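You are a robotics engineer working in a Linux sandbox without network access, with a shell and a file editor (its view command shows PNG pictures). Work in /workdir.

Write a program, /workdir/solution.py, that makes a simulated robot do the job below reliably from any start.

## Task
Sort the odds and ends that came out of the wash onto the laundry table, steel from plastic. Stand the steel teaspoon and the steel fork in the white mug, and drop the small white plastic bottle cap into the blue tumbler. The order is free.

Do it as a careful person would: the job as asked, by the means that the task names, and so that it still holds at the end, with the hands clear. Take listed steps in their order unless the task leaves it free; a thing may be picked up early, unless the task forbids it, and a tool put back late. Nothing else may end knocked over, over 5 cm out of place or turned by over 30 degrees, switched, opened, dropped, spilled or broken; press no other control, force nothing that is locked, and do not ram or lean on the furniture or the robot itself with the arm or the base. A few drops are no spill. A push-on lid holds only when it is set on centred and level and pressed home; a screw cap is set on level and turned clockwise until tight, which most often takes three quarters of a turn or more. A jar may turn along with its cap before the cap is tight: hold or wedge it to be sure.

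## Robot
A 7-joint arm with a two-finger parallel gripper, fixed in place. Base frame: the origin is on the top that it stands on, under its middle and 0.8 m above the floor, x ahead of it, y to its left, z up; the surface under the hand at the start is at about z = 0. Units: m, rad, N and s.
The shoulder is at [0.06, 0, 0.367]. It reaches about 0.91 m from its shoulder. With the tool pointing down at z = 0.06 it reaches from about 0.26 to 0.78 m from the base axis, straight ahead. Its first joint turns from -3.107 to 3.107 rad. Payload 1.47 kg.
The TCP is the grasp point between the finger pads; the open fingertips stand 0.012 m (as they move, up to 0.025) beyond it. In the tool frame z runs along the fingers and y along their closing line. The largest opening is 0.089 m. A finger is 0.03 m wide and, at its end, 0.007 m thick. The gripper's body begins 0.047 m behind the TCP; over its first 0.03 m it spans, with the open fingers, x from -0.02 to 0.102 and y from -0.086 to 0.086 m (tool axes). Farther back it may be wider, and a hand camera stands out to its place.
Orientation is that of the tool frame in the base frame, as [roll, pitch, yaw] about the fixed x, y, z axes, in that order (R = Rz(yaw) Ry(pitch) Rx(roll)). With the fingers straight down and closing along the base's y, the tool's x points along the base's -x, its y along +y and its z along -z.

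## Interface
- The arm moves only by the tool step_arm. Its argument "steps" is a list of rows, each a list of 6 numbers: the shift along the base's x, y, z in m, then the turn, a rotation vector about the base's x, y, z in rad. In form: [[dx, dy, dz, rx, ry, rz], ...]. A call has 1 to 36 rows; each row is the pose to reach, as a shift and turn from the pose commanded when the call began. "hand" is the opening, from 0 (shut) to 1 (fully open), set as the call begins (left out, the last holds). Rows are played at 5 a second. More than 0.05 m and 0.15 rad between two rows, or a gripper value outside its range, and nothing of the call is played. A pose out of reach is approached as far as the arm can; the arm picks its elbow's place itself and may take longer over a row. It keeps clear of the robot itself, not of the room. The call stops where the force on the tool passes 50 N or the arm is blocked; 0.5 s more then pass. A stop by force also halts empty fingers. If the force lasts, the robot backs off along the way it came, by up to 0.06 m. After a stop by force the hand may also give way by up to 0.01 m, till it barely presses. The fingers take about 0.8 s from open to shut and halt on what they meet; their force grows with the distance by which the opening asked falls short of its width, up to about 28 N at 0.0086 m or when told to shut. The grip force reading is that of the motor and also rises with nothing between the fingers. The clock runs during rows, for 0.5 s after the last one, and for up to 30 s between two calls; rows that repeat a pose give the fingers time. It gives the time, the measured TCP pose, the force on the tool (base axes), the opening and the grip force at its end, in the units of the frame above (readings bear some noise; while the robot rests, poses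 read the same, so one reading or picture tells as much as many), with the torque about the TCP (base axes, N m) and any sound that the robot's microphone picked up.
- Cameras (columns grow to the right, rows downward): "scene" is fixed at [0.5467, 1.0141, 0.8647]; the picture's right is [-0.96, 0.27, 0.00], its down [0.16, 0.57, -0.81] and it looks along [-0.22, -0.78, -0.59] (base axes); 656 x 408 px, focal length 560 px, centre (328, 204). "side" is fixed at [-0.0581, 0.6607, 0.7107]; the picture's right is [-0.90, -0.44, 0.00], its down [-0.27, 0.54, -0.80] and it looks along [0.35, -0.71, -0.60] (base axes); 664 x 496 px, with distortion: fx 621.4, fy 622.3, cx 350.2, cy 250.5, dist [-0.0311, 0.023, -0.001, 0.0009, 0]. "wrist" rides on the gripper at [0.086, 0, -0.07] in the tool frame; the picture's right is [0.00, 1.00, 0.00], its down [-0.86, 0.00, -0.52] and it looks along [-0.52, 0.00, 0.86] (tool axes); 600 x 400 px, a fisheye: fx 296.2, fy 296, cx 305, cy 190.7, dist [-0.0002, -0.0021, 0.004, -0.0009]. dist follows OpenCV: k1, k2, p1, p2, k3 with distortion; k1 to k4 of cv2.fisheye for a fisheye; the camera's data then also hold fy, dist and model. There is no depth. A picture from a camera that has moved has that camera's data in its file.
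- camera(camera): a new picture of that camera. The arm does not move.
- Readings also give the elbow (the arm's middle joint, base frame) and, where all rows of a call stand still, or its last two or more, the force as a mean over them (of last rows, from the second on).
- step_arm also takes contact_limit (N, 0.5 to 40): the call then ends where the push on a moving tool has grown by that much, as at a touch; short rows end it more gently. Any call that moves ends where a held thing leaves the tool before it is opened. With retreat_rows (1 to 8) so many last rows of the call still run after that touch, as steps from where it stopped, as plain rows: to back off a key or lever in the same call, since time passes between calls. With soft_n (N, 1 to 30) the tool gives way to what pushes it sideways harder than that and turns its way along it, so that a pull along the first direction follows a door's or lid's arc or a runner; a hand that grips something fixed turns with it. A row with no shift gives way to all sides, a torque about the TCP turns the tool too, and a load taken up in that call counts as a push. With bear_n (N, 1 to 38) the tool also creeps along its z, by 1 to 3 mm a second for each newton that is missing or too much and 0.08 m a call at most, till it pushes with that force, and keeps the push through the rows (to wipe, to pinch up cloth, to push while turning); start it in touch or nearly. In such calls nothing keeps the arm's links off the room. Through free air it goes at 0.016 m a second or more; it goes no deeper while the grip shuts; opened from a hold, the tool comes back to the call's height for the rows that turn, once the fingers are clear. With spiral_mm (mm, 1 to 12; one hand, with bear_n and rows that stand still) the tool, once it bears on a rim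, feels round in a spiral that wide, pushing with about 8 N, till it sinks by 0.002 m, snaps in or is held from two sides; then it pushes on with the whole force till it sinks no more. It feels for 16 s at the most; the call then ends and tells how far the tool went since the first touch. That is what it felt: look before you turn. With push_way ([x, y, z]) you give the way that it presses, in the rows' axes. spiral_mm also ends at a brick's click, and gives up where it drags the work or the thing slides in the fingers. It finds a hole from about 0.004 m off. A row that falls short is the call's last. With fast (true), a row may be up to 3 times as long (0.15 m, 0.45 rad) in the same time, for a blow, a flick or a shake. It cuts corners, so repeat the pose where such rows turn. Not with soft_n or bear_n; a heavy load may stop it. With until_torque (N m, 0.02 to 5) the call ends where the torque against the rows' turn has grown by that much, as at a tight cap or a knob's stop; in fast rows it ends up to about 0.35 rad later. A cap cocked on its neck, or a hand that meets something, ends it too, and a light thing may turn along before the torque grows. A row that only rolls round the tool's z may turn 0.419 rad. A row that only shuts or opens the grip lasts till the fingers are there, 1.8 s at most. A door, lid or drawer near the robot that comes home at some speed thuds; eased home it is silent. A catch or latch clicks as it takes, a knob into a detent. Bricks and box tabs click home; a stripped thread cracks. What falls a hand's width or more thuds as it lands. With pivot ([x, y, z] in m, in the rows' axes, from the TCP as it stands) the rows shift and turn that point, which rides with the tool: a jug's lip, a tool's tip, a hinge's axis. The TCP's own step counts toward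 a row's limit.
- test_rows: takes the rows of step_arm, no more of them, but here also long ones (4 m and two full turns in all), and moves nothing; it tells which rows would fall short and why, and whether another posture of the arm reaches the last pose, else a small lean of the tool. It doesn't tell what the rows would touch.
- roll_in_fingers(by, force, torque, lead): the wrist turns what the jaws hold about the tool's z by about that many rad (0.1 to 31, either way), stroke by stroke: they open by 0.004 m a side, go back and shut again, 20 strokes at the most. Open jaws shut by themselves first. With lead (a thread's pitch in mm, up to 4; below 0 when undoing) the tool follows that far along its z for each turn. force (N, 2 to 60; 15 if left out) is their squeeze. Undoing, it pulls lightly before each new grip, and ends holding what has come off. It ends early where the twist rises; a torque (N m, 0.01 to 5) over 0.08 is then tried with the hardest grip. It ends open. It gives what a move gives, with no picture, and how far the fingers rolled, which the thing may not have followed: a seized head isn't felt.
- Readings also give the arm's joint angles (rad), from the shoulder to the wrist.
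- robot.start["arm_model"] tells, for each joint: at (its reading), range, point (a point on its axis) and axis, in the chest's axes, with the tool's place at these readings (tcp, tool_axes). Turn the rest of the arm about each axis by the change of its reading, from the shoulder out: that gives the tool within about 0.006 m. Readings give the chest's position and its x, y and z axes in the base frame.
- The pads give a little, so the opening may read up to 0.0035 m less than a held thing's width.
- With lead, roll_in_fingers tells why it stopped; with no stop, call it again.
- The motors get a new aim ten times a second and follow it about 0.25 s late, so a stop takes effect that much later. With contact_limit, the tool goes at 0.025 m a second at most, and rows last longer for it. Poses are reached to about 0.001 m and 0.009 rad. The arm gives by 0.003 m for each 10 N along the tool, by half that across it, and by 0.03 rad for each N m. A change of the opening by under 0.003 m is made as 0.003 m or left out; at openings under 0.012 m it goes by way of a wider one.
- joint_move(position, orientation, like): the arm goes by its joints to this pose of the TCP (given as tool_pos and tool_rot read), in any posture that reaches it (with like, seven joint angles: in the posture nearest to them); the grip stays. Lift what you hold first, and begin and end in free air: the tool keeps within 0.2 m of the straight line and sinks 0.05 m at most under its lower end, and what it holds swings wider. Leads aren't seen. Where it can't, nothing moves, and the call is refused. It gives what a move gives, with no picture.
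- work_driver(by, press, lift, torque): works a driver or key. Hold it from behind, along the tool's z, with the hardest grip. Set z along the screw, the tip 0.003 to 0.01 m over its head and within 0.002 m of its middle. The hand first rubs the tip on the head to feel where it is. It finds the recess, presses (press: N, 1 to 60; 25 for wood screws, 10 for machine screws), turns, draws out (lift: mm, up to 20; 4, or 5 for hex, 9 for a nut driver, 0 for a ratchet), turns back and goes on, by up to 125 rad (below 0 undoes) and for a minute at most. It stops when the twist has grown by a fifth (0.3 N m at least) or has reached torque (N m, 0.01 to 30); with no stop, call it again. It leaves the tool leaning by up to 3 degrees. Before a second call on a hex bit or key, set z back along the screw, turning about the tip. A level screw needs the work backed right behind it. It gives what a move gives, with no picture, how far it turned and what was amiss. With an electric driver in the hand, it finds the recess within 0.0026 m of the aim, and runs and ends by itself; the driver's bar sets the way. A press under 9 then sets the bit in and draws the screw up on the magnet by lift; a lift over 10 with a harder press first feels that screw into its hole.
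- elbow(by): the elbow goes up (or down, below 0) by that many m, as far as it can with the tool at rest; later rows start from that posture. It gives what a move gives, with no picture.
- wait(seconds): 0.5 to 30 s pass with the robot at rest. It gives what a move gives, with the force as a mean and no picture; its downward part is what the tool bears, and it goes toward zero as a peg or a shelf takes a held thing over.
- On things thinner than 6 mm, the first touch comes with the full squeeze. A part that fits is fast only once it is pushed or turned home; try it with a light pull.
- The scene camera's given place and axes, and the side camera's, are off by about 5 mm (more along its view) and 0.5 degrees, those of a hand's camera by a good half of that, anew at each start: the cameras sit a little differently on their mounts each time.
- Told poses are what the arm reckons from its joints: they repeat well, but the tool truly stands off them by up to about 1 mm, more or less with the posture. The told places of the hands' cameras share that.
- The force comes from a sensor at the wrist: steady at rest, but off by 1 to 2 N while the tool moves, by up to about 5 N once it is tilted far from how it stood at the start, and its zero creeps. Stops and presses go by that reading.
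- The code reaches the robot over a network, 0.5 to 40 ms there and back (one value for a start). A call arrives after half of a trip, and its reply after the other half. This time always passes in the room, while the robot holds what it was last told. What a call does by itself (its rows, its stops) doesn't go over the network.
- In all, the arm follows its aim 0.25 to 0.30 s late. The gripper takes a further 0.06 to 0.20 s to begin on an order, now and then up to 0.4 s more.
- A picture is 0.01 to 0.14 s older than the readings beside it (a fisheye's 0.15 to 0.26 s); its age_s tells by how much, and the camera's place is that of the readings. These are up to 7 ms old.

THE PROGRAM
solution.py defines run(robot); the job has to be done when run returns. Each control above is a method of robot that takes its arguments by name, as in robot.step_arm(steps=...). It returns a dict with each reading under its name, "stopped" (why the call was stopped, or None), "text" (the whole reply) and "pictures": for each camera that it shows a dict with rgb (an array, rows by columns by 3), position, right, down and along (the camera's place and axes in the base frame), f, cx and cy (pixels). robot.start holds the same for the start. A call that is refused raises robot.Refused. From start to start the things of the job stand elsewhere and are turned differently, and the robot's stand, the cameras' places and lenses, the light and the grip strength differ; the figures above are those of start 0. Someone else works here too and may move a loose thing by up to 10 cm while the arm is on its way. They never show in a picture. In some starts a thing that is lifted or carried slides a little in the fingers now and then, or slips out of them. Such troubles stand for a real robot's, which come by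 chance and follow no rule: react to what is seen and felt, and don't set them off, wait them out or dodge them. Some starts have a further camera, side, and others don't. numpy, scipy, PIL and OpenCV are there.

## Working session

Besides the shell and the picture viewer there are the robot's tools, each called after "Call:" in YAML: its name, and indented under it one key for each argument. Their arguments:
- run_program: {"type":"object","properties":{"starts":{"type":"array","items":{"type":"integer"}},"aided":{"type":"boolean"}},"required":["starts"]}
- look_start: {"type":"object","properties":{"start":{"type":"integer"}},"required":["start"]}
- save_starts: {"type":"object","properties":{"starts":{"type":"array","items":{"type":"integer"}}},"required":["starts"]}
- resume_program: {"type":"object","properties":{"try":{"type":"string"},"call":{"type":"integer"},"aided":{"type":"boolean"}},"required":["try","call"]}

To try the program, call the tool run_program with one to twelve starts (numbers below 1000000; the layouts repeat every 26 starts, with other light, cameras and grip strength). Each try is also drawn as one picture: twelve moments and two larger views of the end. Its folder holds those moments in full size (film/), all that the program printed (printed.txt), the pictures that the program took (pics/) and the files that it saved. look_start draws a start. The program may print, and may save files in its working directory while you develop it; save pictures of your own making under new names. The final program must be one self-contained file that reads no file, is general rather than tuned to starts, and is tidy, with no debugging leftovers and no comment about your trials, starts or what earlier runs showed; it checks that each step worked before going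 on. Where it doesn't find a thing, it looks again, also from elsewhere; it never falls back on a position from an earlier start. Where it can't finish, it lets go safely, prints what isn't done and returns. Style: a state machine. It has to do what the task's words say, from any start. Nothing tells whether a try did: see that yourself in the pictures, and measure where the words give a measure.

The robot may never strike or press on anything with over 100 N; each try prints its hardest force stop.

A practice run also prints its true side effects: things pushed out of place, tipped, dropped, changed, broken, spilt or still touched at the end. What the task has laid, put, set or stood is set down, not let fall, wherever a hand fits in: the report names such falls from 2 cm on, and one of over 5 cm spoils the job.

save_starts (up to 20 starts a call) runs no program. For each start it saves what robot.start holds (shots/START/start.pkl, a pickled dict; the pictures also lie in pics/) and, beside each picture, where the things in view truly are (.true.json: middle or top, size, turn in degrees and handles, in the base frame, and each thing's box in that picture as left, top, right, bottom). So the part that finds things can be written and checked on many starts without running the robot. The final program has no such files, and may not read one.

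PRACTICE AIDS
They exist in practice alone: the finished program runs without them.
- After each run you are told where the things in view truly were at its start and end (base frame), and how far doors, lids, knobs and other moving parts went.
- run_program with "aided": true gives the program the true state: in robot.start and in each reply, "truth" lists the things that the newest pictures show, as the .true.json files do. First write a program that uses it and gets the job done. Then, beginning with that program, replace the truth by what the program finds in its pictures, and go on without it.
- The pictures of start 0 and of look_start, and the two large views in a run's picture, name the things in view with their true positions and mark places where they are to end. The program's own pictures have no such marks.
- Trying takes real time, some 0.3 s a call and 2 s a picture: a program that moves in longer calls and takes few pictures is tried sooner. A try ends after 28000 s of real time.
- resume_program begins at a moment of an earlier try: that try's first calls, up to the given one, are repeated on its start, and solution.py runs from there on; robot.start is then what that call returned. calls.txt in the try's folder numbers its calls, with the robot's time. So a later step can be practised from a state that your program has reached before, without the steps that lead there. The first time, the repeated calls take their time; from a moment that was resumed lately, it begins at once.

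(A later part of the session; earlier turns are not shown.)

```bash
cd /workdir; ls; wc -l src/*; cat src/0_head.py src/a_arm.py
```

```text
carve.py
dev.py
lib.py
ov.py
pics
probe.py
runs
shots
solution.py
src
start0
t1.py
t2.py
t3.py
t4.py
t5.py
tab.py
wall.py
walls.pkl
   23 src/0_head.py
  130 src/a_arm.py
  221 src/b_room.py
   96 src/c_things.py
  307 src/d_vision.py
  167 src/e_plans.py
  944 total
"""Stand the teaspoon and the fork in the white mug, and drop the bottle cap into the blue tumbler."""

from dataclasses import dataclass, replace
from itertools import product

import cv2
import numpy as np
from scipy.ndimage import distance_transform_edt
from scipy.sparse.csgraph import dijkstra
from scipy.spatial.transform import Rotation

PLATE = ((-0.14, -0.125, 0.072), (0.14, 0.218, 0.1))    # the plate that the arm stands on
STAND_MARGIN = 0.008
JOINT_MARGIN = 0.1
JOINT_WEIGHT = np.array([1.5, 1.5, 1.2, 1.2, 0.8, 0.8, 0.5])
TABLE_DEPTH = 0.55
TABLE_SPAN = (-0.3, 0.85)
TRAVEL_HEIGHT = 0.115                                   # hand and load stay above this between places
WOOD_TINT = np.array([0.22, -0.48])                     # log colour ratios of the table top in white light
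MUG_FLOOR = 0.006
PINCH_OPENING = 0.03
CAP_OPENING = 0.054
PITCH_COST = {-20: 1.2, -10: 0.6, 0: 0.0, 10: 0.2, 20: 0.3, 30: 0.4, 40: 0.5}
# ---------------------------------------------------------------- the arm

UP = np.array([0.0, 0.0, 1.0])


def unit(v):
    v = np.asarray(v, float)
    return v / np.linalg.norm(v, axis=-1, keepdims=True)


def heading(angle):
    """Level unit vector(s) at this angle from the base's x."""
    return np.stack([np.cos(angle), np.sin(angle), np.zeros_like(angle)], -1)


def turn(axis, angle):
    return Rotation.from_rotvec(np.asarray(axis, float) * angle).as_matrix()


def pose(position, axes):
    T = np.eye(4)
    T[:3, :3], T[:3, 3] = axes, position
    return T


def shifted(T, by):
    return pose(T[:3, 3] + by, T[:3, :3])


def apply(T, points):
    return points @ np.swapaxes(T[..., :3, :3], -1, -2) + (T[:3, 3] if T.ndim == 2 else T[..., None, :3, 3])


def tool_axes(z, y):
    return np.column_stack([np.cross(y, z), y, z])


# Balls that cover the links, as (link, x, y, z, radius) with all joints at zero; x, y, z from the shoulder.
LINK_BALLS = np.array([
    (1, 0, 0.075, 0, 0.055), (1, 0, 0.075, 0.05, 0.055), (1, 0, 0.06, 0.105, 0.055),
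    (1, 0, 0, 0.11, 0.055), (1, 0, 0, 0.17, 0.052),
    (2, 0.005, 0, 0.23, 0.052), (2, 0.052, 0.005, 0.293, 0.055),
    (3, 0.052, -0.065, 0.293, 0.052), (3, 0.02, -0.06, 0.345, 0.048), (3, -0.015, -0.04, 0.39, 0.048),
    (3, -0.025, 0, 0.42, 0.046), (3, -0.025, 0, 0.465, 0.044),
    (4, -0.025, -0.005, 0.51, 0.044), (4, -0.025, -0.04, 0.55, 0.042), (4, -0.025, -0.06, 0.595, 0.042),
    (4, -0.025, -0.06, 0.636, 0.044),
    (5, -0.025, 0.005, 0.636, 0.048), (5, -0.063, 0, 0.645, 0.048), (5, -0.101, 0, 0.64, 0.048),
    (5, -0.101, 0, 0.68, 0.044), (5, -0.101, 0, 0.72, 0.044)])

# Balls that cover the gripper's body, its camera and the block across from that, in the tool's frame.
BODY_BALLS = np.array(
    [(0, y, z, r) for y in (-0.018, 0.018) for z, r in ((-0.125, 0.038), (-0.098, 0.037))]
    + [(0, y, -0.074, 0.027) for y in (-0.032, 0, 0.032)]
    + [(-0.037, y, z, 0.022) for y in (-0.01, 0.01) for z in (-0.09, -0.115)]
    + [(0.088, y, -0.08, 0.021) for y in (-0.008, 0.008)] + [(0.055, 0, -0.105, 0.016)]
    + [(0, y, -0.15, 0.013) for y in (-0.04, 0.04)])

MAX_OPENING = 0.089


def finger_reach(opening):
    """How far the fingertips stand beyond the TCP; they swing back as the jaws open."""
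    return np.interp(opening, [0, 0.011, 0.022, 0.031, 0.044, 0.062, 0.075, 0.089],
                     [0.0244, 0.0251, 0.0254, 0.025, 0.0238, 0.0208, 0.0172, 0.012])


def hand_balls(opening):
    """Balls that cover the whole gripper at this opening, in the tool's frame."""
    half, tip = opening / 2, finger_reach(opening)
    rows = []
    for side in (-1, 1):
        rows += [(x, side * (half + 0.0035), tip - 0.0035, 0.0035) for x in (-0.0115, 0, 0.0115)]
        rows += [(x, side * (half + 0.005), tip - back, 0.005) for x in (-0.01, 0.01) for back in (0.013, 0.023)]
        rows += [(x, side * (half + 0.007), tip - back, 0.008) for x in (-0.008, 0.008) for back in (0.035, 0.048)]
        rows += [(0, side * (half + 0.012), tip - 0.06, 0.016), (0, side * (half + 0.026), tip - 0.08, 0.017)]
    return np.vstack([rows, BODY_BALLS])


class Arm:
    """Forward and inverse kinematics for many postures at once."""

    def __init__(self, start):
        model, chest = start["arm_model"], np.array(start["chest position"])
        points, axes = np.array(model["point"]) + chest, unit(model["axis"])
        tool = pose(np.array(model["tcp"]) + chest,
                    Rotation.from_matrix(np.array(model["tool_axes"]).T).as_matrix())
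        for i, angle in enumerate(model["at"]):
            R = turn(axes[i], -angle)
            back = pose(points[i] - R @ points[i], R)
            points[i + 1:], axes[i + 1:], tool = apply(back, points[i + 1:]), axes[i + 1:] @ R.T, back @ tool
        self.points, self.axes, self.tool, self.shoulder = points, axes, tool, points[0]
        self.low, self.high = (np.array(model["range"]) + [JOINT_MARGIN, -JOINT_MARGIN]).T
        self.cross = np.array([np.cross(np.eye(3), a) for a in axes])

    def frames(self, q):
        """The motion of each link from the zero posture: (postures, 7, 4, 4)."""
        q = np.atleast_2d(q)[..., None, None]
        R = np.eye(3) + np.sin(q) * self.cross + (1 - np.cos(q)) * (self.cross @ self.cross)
        F = np.zeros((len(q), 7, 4, 4))
        F[..., :3, :3], F[..., 3, 3] = R, 1
        F[..., :3, 3] = self.points - np.einsum("nkij,kj->nki", R, self.points)
        for i in range(1, 7):
            F[:, i] = F[:, i - 1] @ F[:, i]
        return F

    def tool_pose(self, q):
        return self.frames(q)[:, 6] @ self.tool

    def link_balls(self, F):
        links = F[:, LINK_BALLS[:, 0].astype(int)]
        return np.einsum("nkij,kj->nki", links[..., :3, :3], LINK_BALLS[:, 1:4] + self.shoulder) + links[..., :3, 3]

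    def solve(self, goals, q, steps=40):
        """Joint angles for the tool poses goals, by least change from q. Returns them and which ones fit."""
        q = np.clip(np.array(q, float), self.low, self.high)
        for step in range(steps + 1):
            F = self.frames(q)
            T = F[:, 6] @ self.tool
            spin = Rotation.from_matrix(goals[:, :3, :3] @ np.swapaxes(T[:, :3, :3], 1, 2)).as_rotvec()
            error = np.hstack([goals[:, :3, 3] - T[:, :3, 3], 0.2 * spin])
            size = np.linalg.norm(error, axis=1)
            if step == steps or size.max() < 1e-5:
                return q, size < 3e-4
            axes = np.einsum("nkij,kj->nki", F[..., :3, :3], self.axes)
            points = np.einsum("nkij,kj->nki", F[..., :3, :3], self.points) + F[..., :3, 3]
            J = np.concatenate([np.cross(axes, T[:, None, :3, 3] - points), 0.2 * axes], 2)
            damping = (1e-6 + 0.05 * size ** 2)[:, None, None] * np.eye(6)
            change = (J @ np.linalg.solve(np.swapaxes(J, 1, 2) @ J + damping, error[..., None]))[..., 0]
            change *= np.minimum(1, 0.4 / (np.abs(change).max(1, keepdims=True) + 1e-9))
            q = np.clip(q + change, self.low, self.high)
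```

```bash
cd /workdir; cat src/b_room.py src/c_things.py
```

```text
# ---------------------------------------------------------------- the room, and ways through it

def box_gap(P, low, high):
    """Signed distance of points from an axis-parallel box."""
    d = np.maximum(np.asarray(low) - P, P - np.asarray(high))
    return np.linalg.norm(np.maximum(d, 0), axis=-1) + np.minimum(d.max(-1), 0)


def post_gap(P, xy, radius, top, bore=None):
    """Signed distance of points from an upright cylinder on the table, or with a bore from a tube."""
    r = np.hypot(P[..., 0] - xy[0], P[..., 1] - xy[1])
    out, over = r - radius if bore is None else np.maximum(r - radius, bore - r), P[..., 2] - top
    return np.hypot(np.maximum(out, 0), np.maximum(over, 0)) + np.minimum(np.maximum(out, over), 0)


def rod_gap(P, a, b, radius):
    along = np.clip((P - a) @ (b - a) / ((b - a) @ (b - a)), 0, 1)
    return np.linalg.norm(P - a - along[..., None] * (b - a), axis=-1) - radius


def stand_gap(P):
    """Distance from the robot's own stand: plate, foot, column and camera pole."""
    return np.minimum.reduce([
        box_gap(P, *PLATE), post_gap(P, (0, 0), 0.1, 0.1), post_gap(P, (0.06, 0), 0.064, 0.115),
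        post_gap(P, (0.06, 0), 0.052, 0.42), post_gap(P, (-0.1, 0.17), 0.035, 0.9),
        np.linalg.norm(P - (-0.06, 0.17, 0.74), axis=-1) - 0.1])


class Room:
    """What is known of the table and of the things on it. Table axes: u along the wall, v toward it."""

    def __init__(self, wall_angle, wall_distance):
        self.set_wall(wall_angle, wall_distance)
        self.tray = self.mat = None
        self.things = {}
        self.standing = set()

    def set_wall(self, angle, distance):
        self.angle, self.wall = angle, distance
        self.axes = np.array([heading(angle + np.pi / 2), heading(angle), UP])

    def to_base(self, u, v, z=0.0):
        return np.stack(np.broadcast_arrays(u, v, z), -1) @ self.axes

    def on_table(self, P, margin=0.0):
        """Whether points lie over the open table top, by this margin."""
        Q = P @ self.axes.T
        ok = ((Q[..., 1] < self.wall - margin) & (Q[..., 1] > self.wall - TABLE_DEPTH + margin)
              & (Q[..., 0] > TABLE_SPAN[0]) & (Q[..., 0] < TABLE_SPAN[1]))
        if self.tray is not None:
            ok &= box_gap(Q * (1, 1, 0), *self.tray) > margin
        return ok

    def furniture_gap(self, P):
        Q = P @ self.axes.T
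        gaps = [self.wall - Q[..., 1], box_gap(Q, (-2, self.wall - 0.025, 0.325), (2, 2, 0.36)),
                box_gap(Q, (TABLE_SPAN[1], -0.3, -1), (2, 2, 0.2))]
        gaps += [box_gap(Q, *box) for box in (self.tray, self.mat) if box is not None]
        return np.minimum.reduce(gaps)

    def things_gap(self, P, skip=()):
        """Distance from the loose things. One that is to be entered is named in skip with "in " before it."""
        gap = np.full(P.shape[:-1], 1.0)
        for name, thing in self.things.items():
            if name not in skip:
                gap = np.minimum(gap, thing.gap(P, hollow="in " + name in skip))
        if self.standing and "mug" in self.things and "in mug" not in skip:
            radius, top = (0.1, 0.16) if "fork" in self.standing else (0.06, 0.12)
            gap = np.minimum(gap, post_gap(P, self.things["mug"].at, radius, top))
        return gap


class Planner:
    """Finds postures and joint paths that keep clear of the room and of the robot itself."""

    def __init__(self, arm, room):
        self.arm, self.room, self.random = arm, room, np.random.default_rng(0)

    def hand_gap(self, T, opening, load=None, skip=(), floor=None):
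        """Room to spare round the hand at the tool poses T. load: the balls of what it holds."""
        balls = hand_balls(opening)
        P, radius, body = apply(T, balls[:, :3]), balls[:, 3], balls[:, 3] > 0.01
        gap = np.minimum.reduce([
            self.room.furniture_gap(P) - np.where(body, 0.010, 0.005), stand_gap(P) - STAND_MARGIN,
            self.room.things_gap(P, skip) - np.where(body, 0.008, 0.003),
            P[..., 2] - (np.where(body, 0.006, -0.03) if floor is None else floor)])
        gap = (gap - radius).min(-1)
        if load is not None:
            P = apply(T, load[:, :3])
            room = np.minimum.reduce([self.room.furniture_gap(P), stand_gap(P), self.room.things_gap(P, skip)])
            if floor is not None:
                room = np.minimum(room - 0.012, P[..., 2] - floor)
            gap = np.minimum(gap, (room - load[:, 3]).min(-1))
        return gap

    def link_gap(self, F, opening):
        """Room to spare round the arm's links, and between them and the hand."""
        P, radius, link = self.arm.link_balls(F), LINK_BALLS[:, 4], LINK_BALLS[:, 0]
        room = np.minimum.reduce([self.room.furniture_gap(P), self.room.things_gap(P), P[..., 2]])
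        room -= np.where(link >= 5, 0.015, 0.035)
        room[:, link >= 2] = np.minimum(room[:, link >= 2], stand_gap(P[:, link >= 2]) - STAND_MARGIN)
        hand = hand_balls(opening)
        hand = hand[hand[:, 3] > 0.0075]
        far = np.concatenate([P[:, link >= 4], apply(F[:, 6] @ self.arm.tool, hand[:, :3])], 1)
        far_radius = np.r_[radius[link >= 4], hand[:, 3]]
        near = link <= 2
        between = np.linalg.norm(far[:, :, None] - P[:, None, near], axis=-1) - far_radius[:, None] - radius[near]
        wrist = (link == 3) | (link == 4)
        folded = (np.linalg.norm(far[:, -len(hand):, None] - P[:, None, wrist], axis=-1)
                  - hand[:, 3, None] - radius[wrist])
        return np.minimum.reduce([(room - radius).min(1), between.min((1, 2)) - 0.005, folded.min((1, 2)) - 0.005])

    def gap(self, q, opening, load=None, skip=(), floor=None):
        F = self.arm.frames(q)
        return np.minimum(self.link_gap(F, opening),
                          self.hand_gap(F[:, 6] @ self.arm.tool, opening, load, skip, floor))

    def seeds(self, goals):
        """A random posture with the elbow up, turned toward each goal."""
        n, wrist = len(goals), goals[:, :3, 3] - 0.25 * goals[:, :3, 2] - self.arm.shoulder
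        spread = self.random.uniform(-1, 1, (n, 7))
        q = np.array([0, 0.2, 0, 2.3, 0, 0.7, 0]) + spread * (0.7, 0.6, 0.9, 0.5, 2.8, 1.0, 0)
        q[:, 4] *= self.random.choice([0.3, 1.0], n)
        q[:, 0] += np.arctan2(wrist[:, 1], wrist[:, 0]) - 0.7 * q[:, 2]
        R = np.swapaxes(self.arm.tool_pose(q)[:, :3, :3], 1, 2) @ goals[:, :3, :3]
        q[:, 6] = np.arctan2(R[:, 1, 0] - R[:, 0, 1], R[:, 0, 0] + R[:, 1, 1])
        return q

    def options(self, lines, costs, near, opening, load=None, skip=(), tries=20, most=60):
        """Ways to run one of these lines, each a row of tool poses from free air to the work; cheapest first.

        Gives (cost, index of the line, postures along it)."""
        lines = np.asarray(lines)
        spare = self.hand_gap(lines, opening, load, skip).min(1)
        costs = np.asarray(costs, float) + 60 * np.maximum(0, 0.012 - spare)
        index = np.repeat([i for i in np.argsort(costs) if spare[i] > 0][:most], tries).astype(int)
        if not len(index):
            return []
        seeds = self.seeds(lines[index, -1])
        seeds[::tries] = near
        q, ok = self.arm.solve(lines[index, -1], seeds)
        path, spare = q[:, None], np.full(len(q), 1.0)
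        for step in range(lines.shape[1] - 2, -2, -1):
            if ok.any():
                spare[ok] = np.minimum(spare[ok], self.link_gap(self.arm.frames(path[ok, 0]), opening))
            ok &= spare > 0
            index, path, spare = index[ok], path[ok], spare[ok]
            if not len(index):
                return []
            if step >= 0:
                q, ok = self.arm.solve(lines[index, step], path[:, 0], 8)
                ok &= np.abs(q - path[:, 0]).max(1) < 0.45
                path = np.concatenate([q[:, None], path], 1)
        slack = np.minimum(path - self.arm.low, self.arm.high - path).min((1, 2))
        cost = (costs[index] + 25 * np.maximum(0, 0.03 - spare) + 2 * np.maximum(0, 0.25 - slack)
                + 0.12 * np.linalg.norm(path[:, 0] - near, axis=1) + 0.4 * np.abs(path[:, 0] - path[:, -1]).max(1)
                + 0.15 * np.abs(path[:, -1, 2]) + 0.08 * np.abs(path[:, -1, 4]))
        return [(cost[i], index[i], path[i]) for i in np.argsort(cost)]

    def route(self, a, b, opening, load=None, rounds=60):
        """Postures that lead from a to b, over the loose things, or None. Two trees grow toward each other."""
        def spare(q):
            gap = self.gap(q, opening, load, floor=TRAVEL_HEIGHT)
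            if load is not None:
                Q = apply(self.arm.tool_pose(q), load[:, :3]).mean(1) @ self.room.axes.T
                gap = np.minimum.reduce([gap, 0.32 - Q[:, 2], Q[:, 1] - self.room.wall + TABLE_DEPTH - 0.05])
            return gap

        ends = np.array([a, b])
        tight = spare(ends)

        def advance(start, goal):
            """The share of each straight joint path that is free."""
            count = (np.abs(goal - start).max(1) / 0.04).astype(int) + 1
            which = np.repeat(np.arange(len(count)), count)
            share = np.concatenate([np.arange(1, n + 1) / n for n in count])
            q = start[which] + share[:, None] * (goal - start)[which]
            need = np.minimum(0, (tight + 0.03 * np.linalg.norm(q[:, None] - ends, axis=-1)).min(1)) - 0.002
            blocked = spare(q) < need
            free = np.ones(len(count))
            np.minimum.at(free, which[blocked], share[blocked] - 1 / count[which[blocked]])
            return free

        def nearest(tree, q):
            return np.linalg.norm((q[:, None] - [branch[-1] for branch in tree]) * JOINT_WEIGHT, axis=-1).argmin(1)

        def shorten(path):
            """The cheapest chain of free straight pieces through points of the path."""
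            q = np.vstack([np.linspace(p, n, 3, endpoint=False) for p, n in zip(path, path[1:])] + [path[-1]])
            i, j = np.triu_indices(len(q), 1)
            length = np.zeros((len(q), len(q)))
            length[i, j] = ((np.linalg.norm((q[i] - q[j]) * JOINT_WEIGHT, axis=1) + 0.3)
                            * ((j == i + 1) | (advance(q[i], q[j]) == 1)))
            before, chain = dijkstra(length, indices=0, return_predecessors=True)[1], [len(q) - 1]
            while before[chain[0]] > 0:
                chain.insert(0, before[chain[0]])
            return q[chain]

        if advance(ends[:1], ends[1:])[0] == 1:
            return ends[1:]
        trees = [[[a]], [[b]]]
        for attempt in range(rounds):
            own, other = trees[attempt % 2], trees[1 - attempt % 2]
            aim = a + self.random.uniform(0, 1, (16, 1)) * (b - a)
            aim += self.random.normal(0, 0.3 + 0.02 * attempt, (16, 7))
            roots = [own[i] for i in nearest(own, aim)]
            start = np.array([root[-1] for root in roots])
            aim = np.clip(start + unit(aim - start) * 0.8, self.arm.low, self.arm.high)
            new = [root + [p + 0.8 * share * (n - p)]
                   for root, p, n, share in zip(roots, start, aim, advance(start, aim)) if share > 0.15]
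            if not new:
                continue
            own += new
            tips = np.array([branch[-1] for branch in new])
            partners = [other[i] for i in nearest(other, tips)]
            shares = advance(tips, np.array([branch[-1] for branch in partners]))
            paths = [np.array(mine + theirs[::-1]) for mine, theirs, share in zip(new, partners, shares) if share == 1]
            if paths:
                path = min(paths, key=lambda p: np.linalg.norm(np.diff(p, axis=0) * JOINT_WEIGHT, axis=1).sum())
                return shorten(path[::-1] if attempt % 2 else path)
        return None
# ---------------------------------------------------------------- the things

@dataclass(frozen=True)
class Round:
    """A mug, tumbler or cap. at: its middle over the table; lying: None, or the way from its foot to its mouth."""
    colour: str
    foot: float
    rim: float
    height: float
    at: tuple = (0.0, 0.0)
    lying: float = None
    ears: tuple = ()          # the ways in which a handle may stand out
    score: float = 0.0

    def axis_ends(self, at, lying):
        at = np.concatenate([at, np.zeros_like(at[..., :1])], -1)
        if lying is None:
            return at, at + self.height * UP
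        half = heading(lying) * self.height / 2
        return at - half + self.foot * UP, at + half + self.rim * UP

    def rings(self, at, lying, count=24):
        """Points round the foot and the rim, for many places at once."""
        foot, mouth = self.axis_ends(at, lying)
        first = heading(np.zeros(len(at)) if lying is None else lying + np.pi / 2)
        second = np.cross(unit(mouth - foot), first)
        angle = np.linspace(0, 2 * np.pi, count, endpoint=False)[:, None]
        ring = first[:, None] * np.cos(angle) + second[:, None] * np.sin(angle)
        return np.concatenate([foot[:, None] + self.foot * ring, mouth[:, None] + self.rim * ring], 1)

    def points(self):
        return self.rings(np.array([self.at]), None if self.lying is None else np.array([self.lying]))[0]

    @property
    def middle(self):
        return self.points().mean(0)

    def gap(self, P, hollow=False):
        if self.lying is not None:
            return rod_gap(P, *self.axis_ends(np.array(self.at), self.lying), self.rim)
        gap = post_gap(P, self.at, self.rim, self.height, self.rim - 0.004 if hollow else None)
        if len(self.ears):
            ears = self.at + 0.057 * heading(np.array(self.ears))[:, :2]
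            gap = np.minimum(gap, post_gap(P[..., None, :], ears.T, 0.014, self.height - 0.008).min(-1))
        return gap


@dataclass(frozen=True)
class Utensil:
    """A flat fork or spoon. at: its middle; yaw: the way from its handle to its head."""
    length: float
    handle: tuple             # its length, its width at the end and at the neck
    tines: bool
    at: tuple = (0.0, 0.0)
    yaw: float = 0.0
    score: float = 0.0

    def width(self, from_end):
        return np.interp(from_end, [0, self.handle[0]], self.handle[1:])

    def covers(self, along, across):
        """Whether the points, given from its middle, lie on it."""
        s, across = along + self.length / 2, np.abs(across)
        head = (s - self.handle[0]) / (self.length - self.handle[0])
        if self.tines:
            on_head = (head >= 0) & (head <= 1) & (across < 0.012) & ((head < 0.39) | ((across - 0.002) % 0.007 < 0.003))
        else:
            on_head = np.hypot(2 * head - 1, across / 0.0125) < 1
        return on_head | ((s > 0) & (head < 0.05) & (across < self.width(s) / 2))

    def spot(self, from_end):
        """The point on its middle line this far from the handle's end."""
        return np.r_[self.at, 0.002] + np.multiply.outer(np.asarray(from_end) - self.length / 2, heading(self.yaw))

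    def points(self):
        side = heading(self.yaw + np.pi / 2) * 0.012
        line = self.spot(np.linspace(0, self.length, 6))
        return np.vstack([line - side, line + side])

    @property
    def middle(self):
        return self.spot(self.length / 2)

    def gap(self, P, hollow=False):
        sunk = -0.006 * UP
        return np.minimum(rod_gap(P, self.spot(0.005) + sunk, self.spot(self.handle[0]) + sunk, 0.009),
                          rod_gap(P, self.spot(self.handle[0] + 0.008) + sunk, self.spot(self.length - 0.008) + sunk, 0.014))


SHAPES = {
    "tumbler": Round("blue", 0.027, 0.0375, 0.105),
    "mug": Round("white", 0.039, 0.041, 0.085),
    "cap": Round("white", 0.017, 0.017, 0.016),
    "fork": Utensil(0.185, (0.1285, 0.017, 0.006), True),
    "teaspoon": Utensil(0.13, (0.09, 0.012, 0.0045), False),
}
```

```bash
cd /workdir; cat src/d_vision.py
```

```text
# ---------------------------------------------------------------- seeing

def ramp(x, zero, one):
    return np.clip((x - zero) / (one - zero), 0, 1).astype(np.float32)


def sample(image, uv):
    """The image's values at pixel positions of any shape; zero outside of it."""
    flat = uv.reshape(-1, 2).astype(np.float32)
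    rows = np.resize(flat, (len(flat) // 1024 + 1, 1024, 2))
    values = cv2.remap(image, rows[..., 0], rows[..., 1], cv2.INTER_LINEAR)
    return values.reshape(-1, *image.shape[2:])[:len(flat)].reshape(uv.shape[:-1] + image.shape[2:])


def tints(rgb):
    """Log colour ratios (red to green, blue to green) and log brightness."""
    log = np.log(np.asarray(rgb, np.float32) + 6)
    return np.stack([log[..., 0] - log[..., 1], log[..., 2] - log[..., 1]], -1), log.mean(-1)


class View:
    """One picture, with its lens, its colour classes and the parts of it that the robot hides."""

    def __init__(self, picture, robot_balls):
        self.rgb = np.ascontiguousarray(picture["rgb"][..., :3], np.uint8)
        self.position = np.array(picture["position"], float)
        self.axes = np.array([picture["right"], picture["down"], picture["along"]], float)
        self.focal = np.array([picture["f"], picture.get("fy", picture["f"])])
        self.centre = np.array([picture["cx"], picture["cy"]])
        self.dist = np.array(picture.get("dist", np.zeros(5)), float)
        self.fisheye = picture.get("model") == "fisheye"
        self.open = self.unhidden(robot_balls)
        self.smooth = cv2.GaussianBlur(self.rgb.astype(np.float32), (0, 0), 0.7)
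        hue, strength, value = np.moveaxis(cv2.cvtColor(self.smooth / 255, cv2.COLOR_RGB2HSV), -1, 0)
        lit = value > 0.08
        self.maps = {name: (mask & lit).astype(np.float32) for name, mask in {
            "wood": (hue > 22) & (hue < 55) & (strength > 0.28),
            "green": (hue > 100) & (hue < 200) & (strength > 0.12),
            "pink": (hue > 315) & (hue < 352) & (strength > 0.45)}.items()}

    def project(self, P):
        x, y, z = np.moveaxis((P - self.position) @ self.axes.T, -1, 0)
        k = self.dist
        if self.fisheye:
            r = np.hypot(x, y) + 1e-12
            angle = np.arctan2(r, z)
            scale = angle * np.polyval([*k[3::-1], 1], np.minimum(angle, 1.4) ** 2) / r
            a, b = x * scale, y * scale
        else:
            a, b = x / np.maximum(z, 1e-3), y / np.maximum(z, 1e-3)
            r2 = a * a + b * b
            scale = np.polyval([k[4], k[1], k[0], 1], np.minimum(r2, 1))
            a, b = (a * scale + 2 * k[2] * a * b + k[3] * (r2 + 2 * a * a),
                    b * scale + 2 * k[3] * a * b + k[2] * (r2 + 2 * b * b))
        return np.stack([a, b], -1) * self.focal + self.centre

    def unhidden(self, balls, step=4):
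        """1 where the picture shows neither the robot nor the lens's dark corners."""
        height, width = self.rgb.shape[:2]
        columns, rows = np.meshgrid(np.arange(step / 2, width, step), np.arange(step / 2, height, step))
        flat = (np.stack([columns, rows], -1) - self.centre) / self.focal
        r = np.linalg.norm(flat, axis=-1, keepdims=True) + 1e-9
        angle = r if self.fisheye else np.arctan(r)
        rays = np.concatenate([flat / r * np.sin(angle), np.cos(angle)], -1) @ self.axes
        balls = np.vstack([balls, [(0.06, 0, z, 0.062 if z < 0.13 else 0.054) for z in np.arange(0.11, 0.4, 0.03)],
                           [(-0.1, 0.17, z, 0.038) for z in np.arange(0.11, 0.8, 0.03)]])
        to = balls[:, :3] - self.position
        distance = np.linalg.norm(to, axis=1)
        seen = distance > balls[:, 3] + 0.01
        spread = np.arcsin(balls[seen, 3] / distance[seen]) + 0.012
        hidden = (rays @ unit(to[seen]).T > np.cos(spread)).any(-1) | (angle[..., 0] > 1.05)
        crossings = (np.array(PLATE)[:, None, None] - self.position) / np.where(rays == 0, 1e-9, rays)
        enter, leave = crossings.min(0).max(-1), crossings.max(0).min(-1)
        hidden |= (enter < leave + 0.004) & (leave > 0)
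        return cv2.resize((~hidden).astype(np.float32), (width, height), interpolation=cv2.INTER_NEAREST)

    def balance(self, room):
        """Adds the colour classes that depend on the light; the table's wood is the grey card."""
        u, v = np.meshgrid(np.arange(-0.2, 0.7, 0.01), room.wall - np.arange(0.01, TABLE_DEPTH, 0.01))
        uv = self.project(room.to_base(u, v))
        wood = sample(self.smooth, uv)[sample(self.maps["wood"] * self.open, uv) > 0.9]
        wood_tint, wood_light = (np.median(x, 0) for x in tints(wood if len(wood) > 30 else [(150, 120, 70)]))
        tint, light = tints(self.smooth)
        red, blue = np.moveaxis(tint - (wood_tint - WOOD_TINT), -1, 0)
        # Glossy sides mirror the table, so both classes reach some way toward the wood's colour.
        warm = np.clip((red * WOOD_TINT[0] + blue * WOOD_TINT[1]) / (WOOD_TINT @ WOOD_TINT), 0, 0.3)
        self.maps["white"] = (ramp(np.hypot(red - warm * WOOD_TINT[0], blue - warm * WOOD_TINT[1]), 0.28, 0.12)
                              * ramp(light - wood_light, -1.1, -0.7))
        self.maps["deep blue"] = ramp(np.minimum(blue, (blue - red) / 1.6), 0.2, 0.4)
        beside = cv2.dilate(self.maps["deep blue"], cv2.getStructuringElement(cv2.MORPH_ELLIPSE, (41, 41)))
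        self.maps["blue"] = (0.25 * self.maps["deep blue"]
                             + 0.75 * beside * ramp(blue, -0.3, 0.05) * ramp(blue - red, -0.5, -0.1))
        self.maps["purple"] = ramp(np.minimum(blue - 0.05, red + 0.04), 0.0, 0.03) * (np.hypot(red, blue) < 0.4)
        return self

    def without(self, things, grow=2):
        """The open part of the picture, less what these things cover."""
        covered = np.zeros(self.open.shape, np.uint8)
        for thing in things:
            hull = cv2.convexHull(np.clip(self.project(thing.points()), -2000, 2000).round().astype(np.int32))
            cv2.fillConvexPoly(covered, hull, 1)
        return self.open * (1 - cv2.dilate(covered, np.ones((2 * grow + 1,) * 2, np.uint8)))


def find_wall(views, near=None):
    """Angle and distance of the line where the wood meets the green wall, and how much of it was seen."""
    def best(angles, distances, gap):
        angle, distance, u = np.meshgrid(angles, distances, np.arange(-0.1, 0.9, 0.01), indexing="ij")
        line = heading(angle) * distance[..., None] + heading(angle + np.pi / 2) * u[..., None]
        votes = sum((1 if view.fisheye else 0.3)
                    * (sample(view.maps["wood"], view.project(line - gap * heading(angle)))
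                       * sample(view.maps["green"], view.project(line + gap * heading(angle)))).sum(-1)
                    for view in views)
        i, j = np.unravel_index(cv2.GaussianBlur(votes, (3, 3), 0).argmax(), votes.shape)
        return angles[i], distances[j], votes[i, j]

    angle, distance = near or best(np.radians(np.arange(-180, 180, 2.0)), np.arange(0.25, 0.7, 0.01), 0.02)[:2]
    return best(angle + np.radians(np.arange(-3, 3.1, 0.25)), distance + np.arange(-0.03, 0.031, 0.002), 0.005)


def find_patch(views, room, colour, height):
    """The box, in table axes, round the largest patch of this colour on the table, or None."""
    u, v = np.meshgrid(np.arange(-0.6, 0.9, 0.004), room.wall - np.arange(0, TABLE_DEPTH, 0.004))
    votes = looks = 1e-3
    for view in views:
        uv, weight = view.project(room.to_base(u, v, height)), 3 if view.fisheye else 1
        votes = votes + weight * sample(view.maps[colour] * view.open, uv)
        looks = looks + weight * sample(view.open, uv)
    mask = cv2.morphologyEx(((votes > 0.4 * looks) & (looks > 0.5)).astype(np.uint8), cv2.MORPH_CLOSE, np.ones((5, 5)))
    count, labels, stats, _ = cv2.connectedComponentsWithStats(cv2.morphologyEx(mask, cv2.MORPH_OPEN, np.ones((3, 3))))
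    if count < 2 or stats[1:, cv2.CC_STAT_AREA].max() < 250:
        return None
    patch = labels == 1 + stats[1:, cv2.CC_STAT_AREA].argmax()
    (u0, u1), (v0, v1) = (np.percentile(x[patch], (0.3, 99.7)) for x in (u, v))
    return (u0 - 0.003, v0 - 0.003, -1), (u1 + 0.003, v1 + 0.003, height + 0.004)


def climb(score, start, steps):
    """Improves the parameters start on ever finer grids; score rates many sets of them at once."""
    best = np.array(start, float)
    grid = np.stack(np.meshgrid(*[np.arange(-2, 3)] * len(best)), -1).reshape(-1, len(best))
    grid = grid[np.argsort(np.abs(grid).sum(1), kind="stable")]
    for step in steps:
        trials = best + grid * step
        scores = score(trials, step[0])
        best = trials[scores.argmax()]
    return best, float(scores.max())


def outline_score(view, shape, at, lying, blur, mask):
    """How well the shape's colour fills its outline and stops there, from 0 to 1, for many places at once."""
    uv = view.project(shape.rings(at, lying))
    corner = np.take_along_axis(uv, (uv @ heading(np.linspace(0, 2 * np.pi, 24, endpoint=False))[:, :2].T)
                                .argmax(1)[..., None], 1)
    edge = np.roll(corner, -1, 1) - corner
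    length = np.linalg.norm(edge, axis=-1)
    outward = (edge[..., ::-1] * (1, -1) / (length[..., None] + 1e-9))[:, :, None]
    rim = corner[:, :, None] + np.array([1 / 6, 1 / 2, 5 / 6])[:, None] * edge[:, :, None]
    middle = uv.mean(1)[:, None, None]
    pixels = view.focal[0] / np.linalg.norm(np.c_[at, np.zeros(len(at))] - view.position, axis=1)
    band = np.maximum(1.2, (blur + 0.0012) * pixels)[:, None, None, None]
    layers = np.dstack([view.maps[shape.colour], mask, view.maps.get("deep " + shape.colour, view.maps[shape.colour])])
    inside, outside, core = (sample(layers, p) for p in (rim + (0.7 - band) * outward, rim + (0.7 + band) * outward,
                                                         (rim + middle) / 2))
    weight = length[..., None] * inside[..., 1] * outside[..., 1]
    total = np.maximum(weight.sum((1, 2)), 0.7 * 3 * length.sum(1))
    contrast = (weight * (inside[..., 0] - outside[..., 0])).sum((1, 2)) / total
    filled = (weight * core[..., 2]).sum((1, 2)) / (weight.sum((1, 2)) + 1e-6)
    return contrast * (0.4 + 0.6 * filled)


def search_places(room, near, radius, step):
    u, v = np.meshgrid(np.arange(*TABLE_SPAN, step), room.wall - np.arange(0.01, TABLE_DEPTH, step))
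    P = room.to_base(u, v).reshape(-1, 3)
    keep = room.on_table(P) & (np.hypot(P[:, 0], P[:, 1]) > 0.11)
    if near is not None:
        keep &= np.linalg.norm(P[:, :2] - near, axis=1) < radius
    return P[keep, :2]


def find_round(view, room, shape, others=(), near=None, radius=0.15, may_lie=False):
    """The best fit of a mug, tumbler or cap in this view, or None."""
    step = shape.rim / 4
    mask = view.without(others)
    places = search_places(room, near, radius, step)
    found = []
    for lying in (False, True)[:1 + may_lie]:
        middles = np.c_[places, np.full(len(places), shape.rim if lying else shape.height / 2)]
        probes = middles[:, None] + 0.5 * shape.foot * heading(np.arange(6) * np.pi / 3)
        trials = places[sample(view.maps[shape.colour] * mask, view.project(probes)).mean(1) > 0.45]
        if lying:
            trials = np.array([(*p, yaw) for p in trials[::2] for yaw in np.arange(12) * np.pi / 6])
        if not len(trials):
            continue

        def score(x, blur):
            return outline_score(view, shape, x[:, :2], x[:, 2] if lying else None, blur, mask)

        scores = np.concatenate([score(trials[i:i + 2000], step) for i in range(0, len(trials), 2000)])
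        for _ in range(4 if lying else 3):
            start = trials[scores.argmax()]
            x, value = climb(score, start, np.outer((0.5, 0.2, 0.07, 0.03), (step, step, 0.3)[:len(start)]))
            found.append(replace(shape, at=tuple(x[:2]), lying=x[2] if lying else None, score=value))
            scores[np.linalg.norm((trials - start) * (1, 1, 0.03)[:len(start)], axis=1) < shape.rim] = -1
    return max(found, key=lambda thing: thing.score, default=None)


def find_ears(views, mug):
    """The ways in which the mug's handle may stand out: all that no view shows to be bare."""
    ways = np.linspace(0, 2 * np.pi, 24, endpoint=False)
    out, z, aside = (x.ravel() for x in np.meshgrid((0.058, 0.064), np.linspace(0.03, 0.068, 6), (-0.1, 0, 0.1)))
    P = np.r_[mug.at, 0] + heading(ways[:, None] + aside) * out[:, None] + z[:, None] * UP
    bare = np.zeros(len(ways), bool)
    for view in views:
        uv = view.project(P)
        seen = sample(view.without([mug]), uv) > 0.9
        white = (sample(view.maps["white"], uv) * seen).sum(1) / np.maximum(seen.sum(1), 1)
        bare |= (seen.mean(1) > 0.6) & (white < 0.08)
    return tuple(ways[~bare])


class FlatMap:
    """The table from above as one view shows it, marked where something narrow differs from what lies round it."""

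    def __init__(self, view, room, others, low, high, cell):
        self.room, self.low, self.cell = room, np.array(low), cell
        u, v = np.meshgrid(np.arange(low[0], high[0], cell), np.arange(low[1], high[1], cell))
        P = room.to_base(u, v, 0.002)
        uv = view.project(P)
        self.valid = ((sample(view.without(others), uv) > 0.9) & room.on_table(P)).astype(np.float32)
        rgb = sample(view.smooth, uv)
        if self.valid.any():
            nearest = distance_transform_edt(self.valid == 0, return_distances=False, return_indices=True)
            wide = cv2.blur(rgb * self.valid[..., None], (41, 41)) / (cv2.blur(self.valid, (41, 41))[..., None] + 1e-6)
            rgb = np.where(self.valid[..., None] > 0, rgb, wide[tuple(nearest)])
        ground = cv2.medianBlur(np.clip(rgb, 0, 255).astype(np.uint8), int(0.025 / cell) * 2 + 1)
        (tint, light), (ground_tint, ground_light) = tints(rgb), tints(ground)
        self.odd = self.valid * ramp(np.hypot(np.linalg.norm(tint - ground_tint, axis=-1),
                                              0.4 * np.maximum(np.abs(light - ground_light) - 0.25, 0)), 0.05, 0.33)

    def read(self, P):
        return sample(np.dstack([self.odd, self.valid]), ((P @ self.room.axes.T)[..., :2] - self.low) / self.cell)


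def stencil(shape, cell):
    """Points on and round a utensil, from its middle, and how far each is covered by it."""
    along, across = np.meshgrid(np.arange(-shape.length / 2 - 0.012, shape.length / 2 + 0.012, 0.0005),
                                np.arange(-0.022, 0.0221, 0.0005))
    on = shape.covers(along, across)
    near = distance_transform_edt(~on) * 0.0005 < 0.009
    soft = cv2.GaussianBlur(on.astype(np.float32), (0, 0), 0.7 * cell / 0.0005)
    pick = (slice(None, None, round(cell / 0.0005)),) * 2
    return tuple(x[pick][near[pick]] for x in (along, across, soft))


def stencil_score(flat, shape, points, trials):
    """How well the marks on the map match the utensil at each of these (x, y, yaw), from 0 to 1."""
    along, across, cover = points
    P = (np.c_[trials[:, :2], np.zeros(len(trials))][:, None] + heading(trials[:, 2])[:, None] * along[:, None]
         + heading(trials[:, 2] + np.pi / 2)[:, None] * across[:, None])
    odd, valid = np.moveaxis(flat.read(P), -1, 0)
    count = valid.sum(1, keepdims=True) + 1e-6
    a = valid * (odd - (valid * odd).sum(1, keepdims=True) / count)
    b = valid * (cover - (valid * cover).sum(1, keepdims=True) / count)
    match = (a * b).sum(1) / np.sqrt(((a * a).sum(1) + 0.004 * count[:, 0]) * (b * b).sum(1) + 1e-9)
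    return match * np.sqrt(np.minimum(1, (valid * cover).sum(1) / cover.sum() / 0.85))


def find_utensil(view, room, shape, others=(), near=None, radius=0.15):
    """The best fit of a fork or spoon that lies flat on the table in this view, or None."""
    places = search_places(room, near, radius, 0.005)
    if not len(places):
        return None
    Q = places @ room.axes[:2, :2].T
    flat = FlatMap(view, room, others, Q.min(0) - 0.11, Q.max(0) + 0.11, 0.002)
    along, across, cover = stencil(shape, 0.002)
    weight = (cover - cover.mean()) / ((cover - cover.mean()) ** 2).sum()
    cells = tuple(((Q - flat.low) / flat.cell).round().astype(int).T[::-1])
    size = int(shape.length / 2 / flat.cell) + 10
    trials, scores = [], []
    for yaw in np.radians(np.arange(0, 360, 5)):
        offset = (np.outer(along, heading(yaw)) + np.outer(across, heading(yaw + np.pi / 2))) @ room.axes[:2].T
        kernel = np.zeros((2 * size + 1,) * 2, np.float32)
        np.add.at(kernel, tuple((offset / flat.cell + size).round().astype(int).T[::-1]), weight)
        response = cv2.dilate(cv2.filter2D(flat.odd, -1, kernel, borderType=cv2.BORDER_CONSTANT), np.ones((3, 3)))[cells]
        top = np.argsort(-response)[:40]
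        trials += [(*p, yaw) for p in places[top]]
        scores += list(response[top])
    trials, scores, found = np.array(trials), np.array(scores), []
    for _ in range(6):
        start = trials[scores.argmax()]
        found.append(climb(lambda x, _: stencil_score(flat, shape, (along, across, cover), x), start,
                           np.outer((1, 0.5), (0.002, 0.002, 0.03))))
        scores[(np.linalg.norm(trials[:, :2] - start[:2], axis=1) < 0.03) & (np.cos(trials[:, 2] - start[2]) > 0.8)] = -1
    x = max(found, key=lambda f: f[1])[0]
    return fit_utensil(view, room, replace(shape, at=tuple(x[:2]), yaw=x[2]), others)


def fit_utensil(view, room, guess, others=()):
    """Refines the place of a utensil."""
    middle = (guess.middle @ room.axes.T)[:2]
    flat = FlatMap(view, room, others, middle - 0.14, middle + 0.14, 0.001)
    pixel = np.linalg.norm(guess.middle - view.position) / view.focal[0]
    points = stencil(guess, 0.001 if pixel < 0.0012 else 0.0015)
    x, score = climb(lambda x, _: stencil_score(flat, guess, points, x), (*guess.at, guess.yaw),
                     np.outer((1, 0.5, 0.2), (0.0015, 0.0015, 0.015)))
    return replace(guess, at=tuple(x[:2]), yaw=x[2], score=score)
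```

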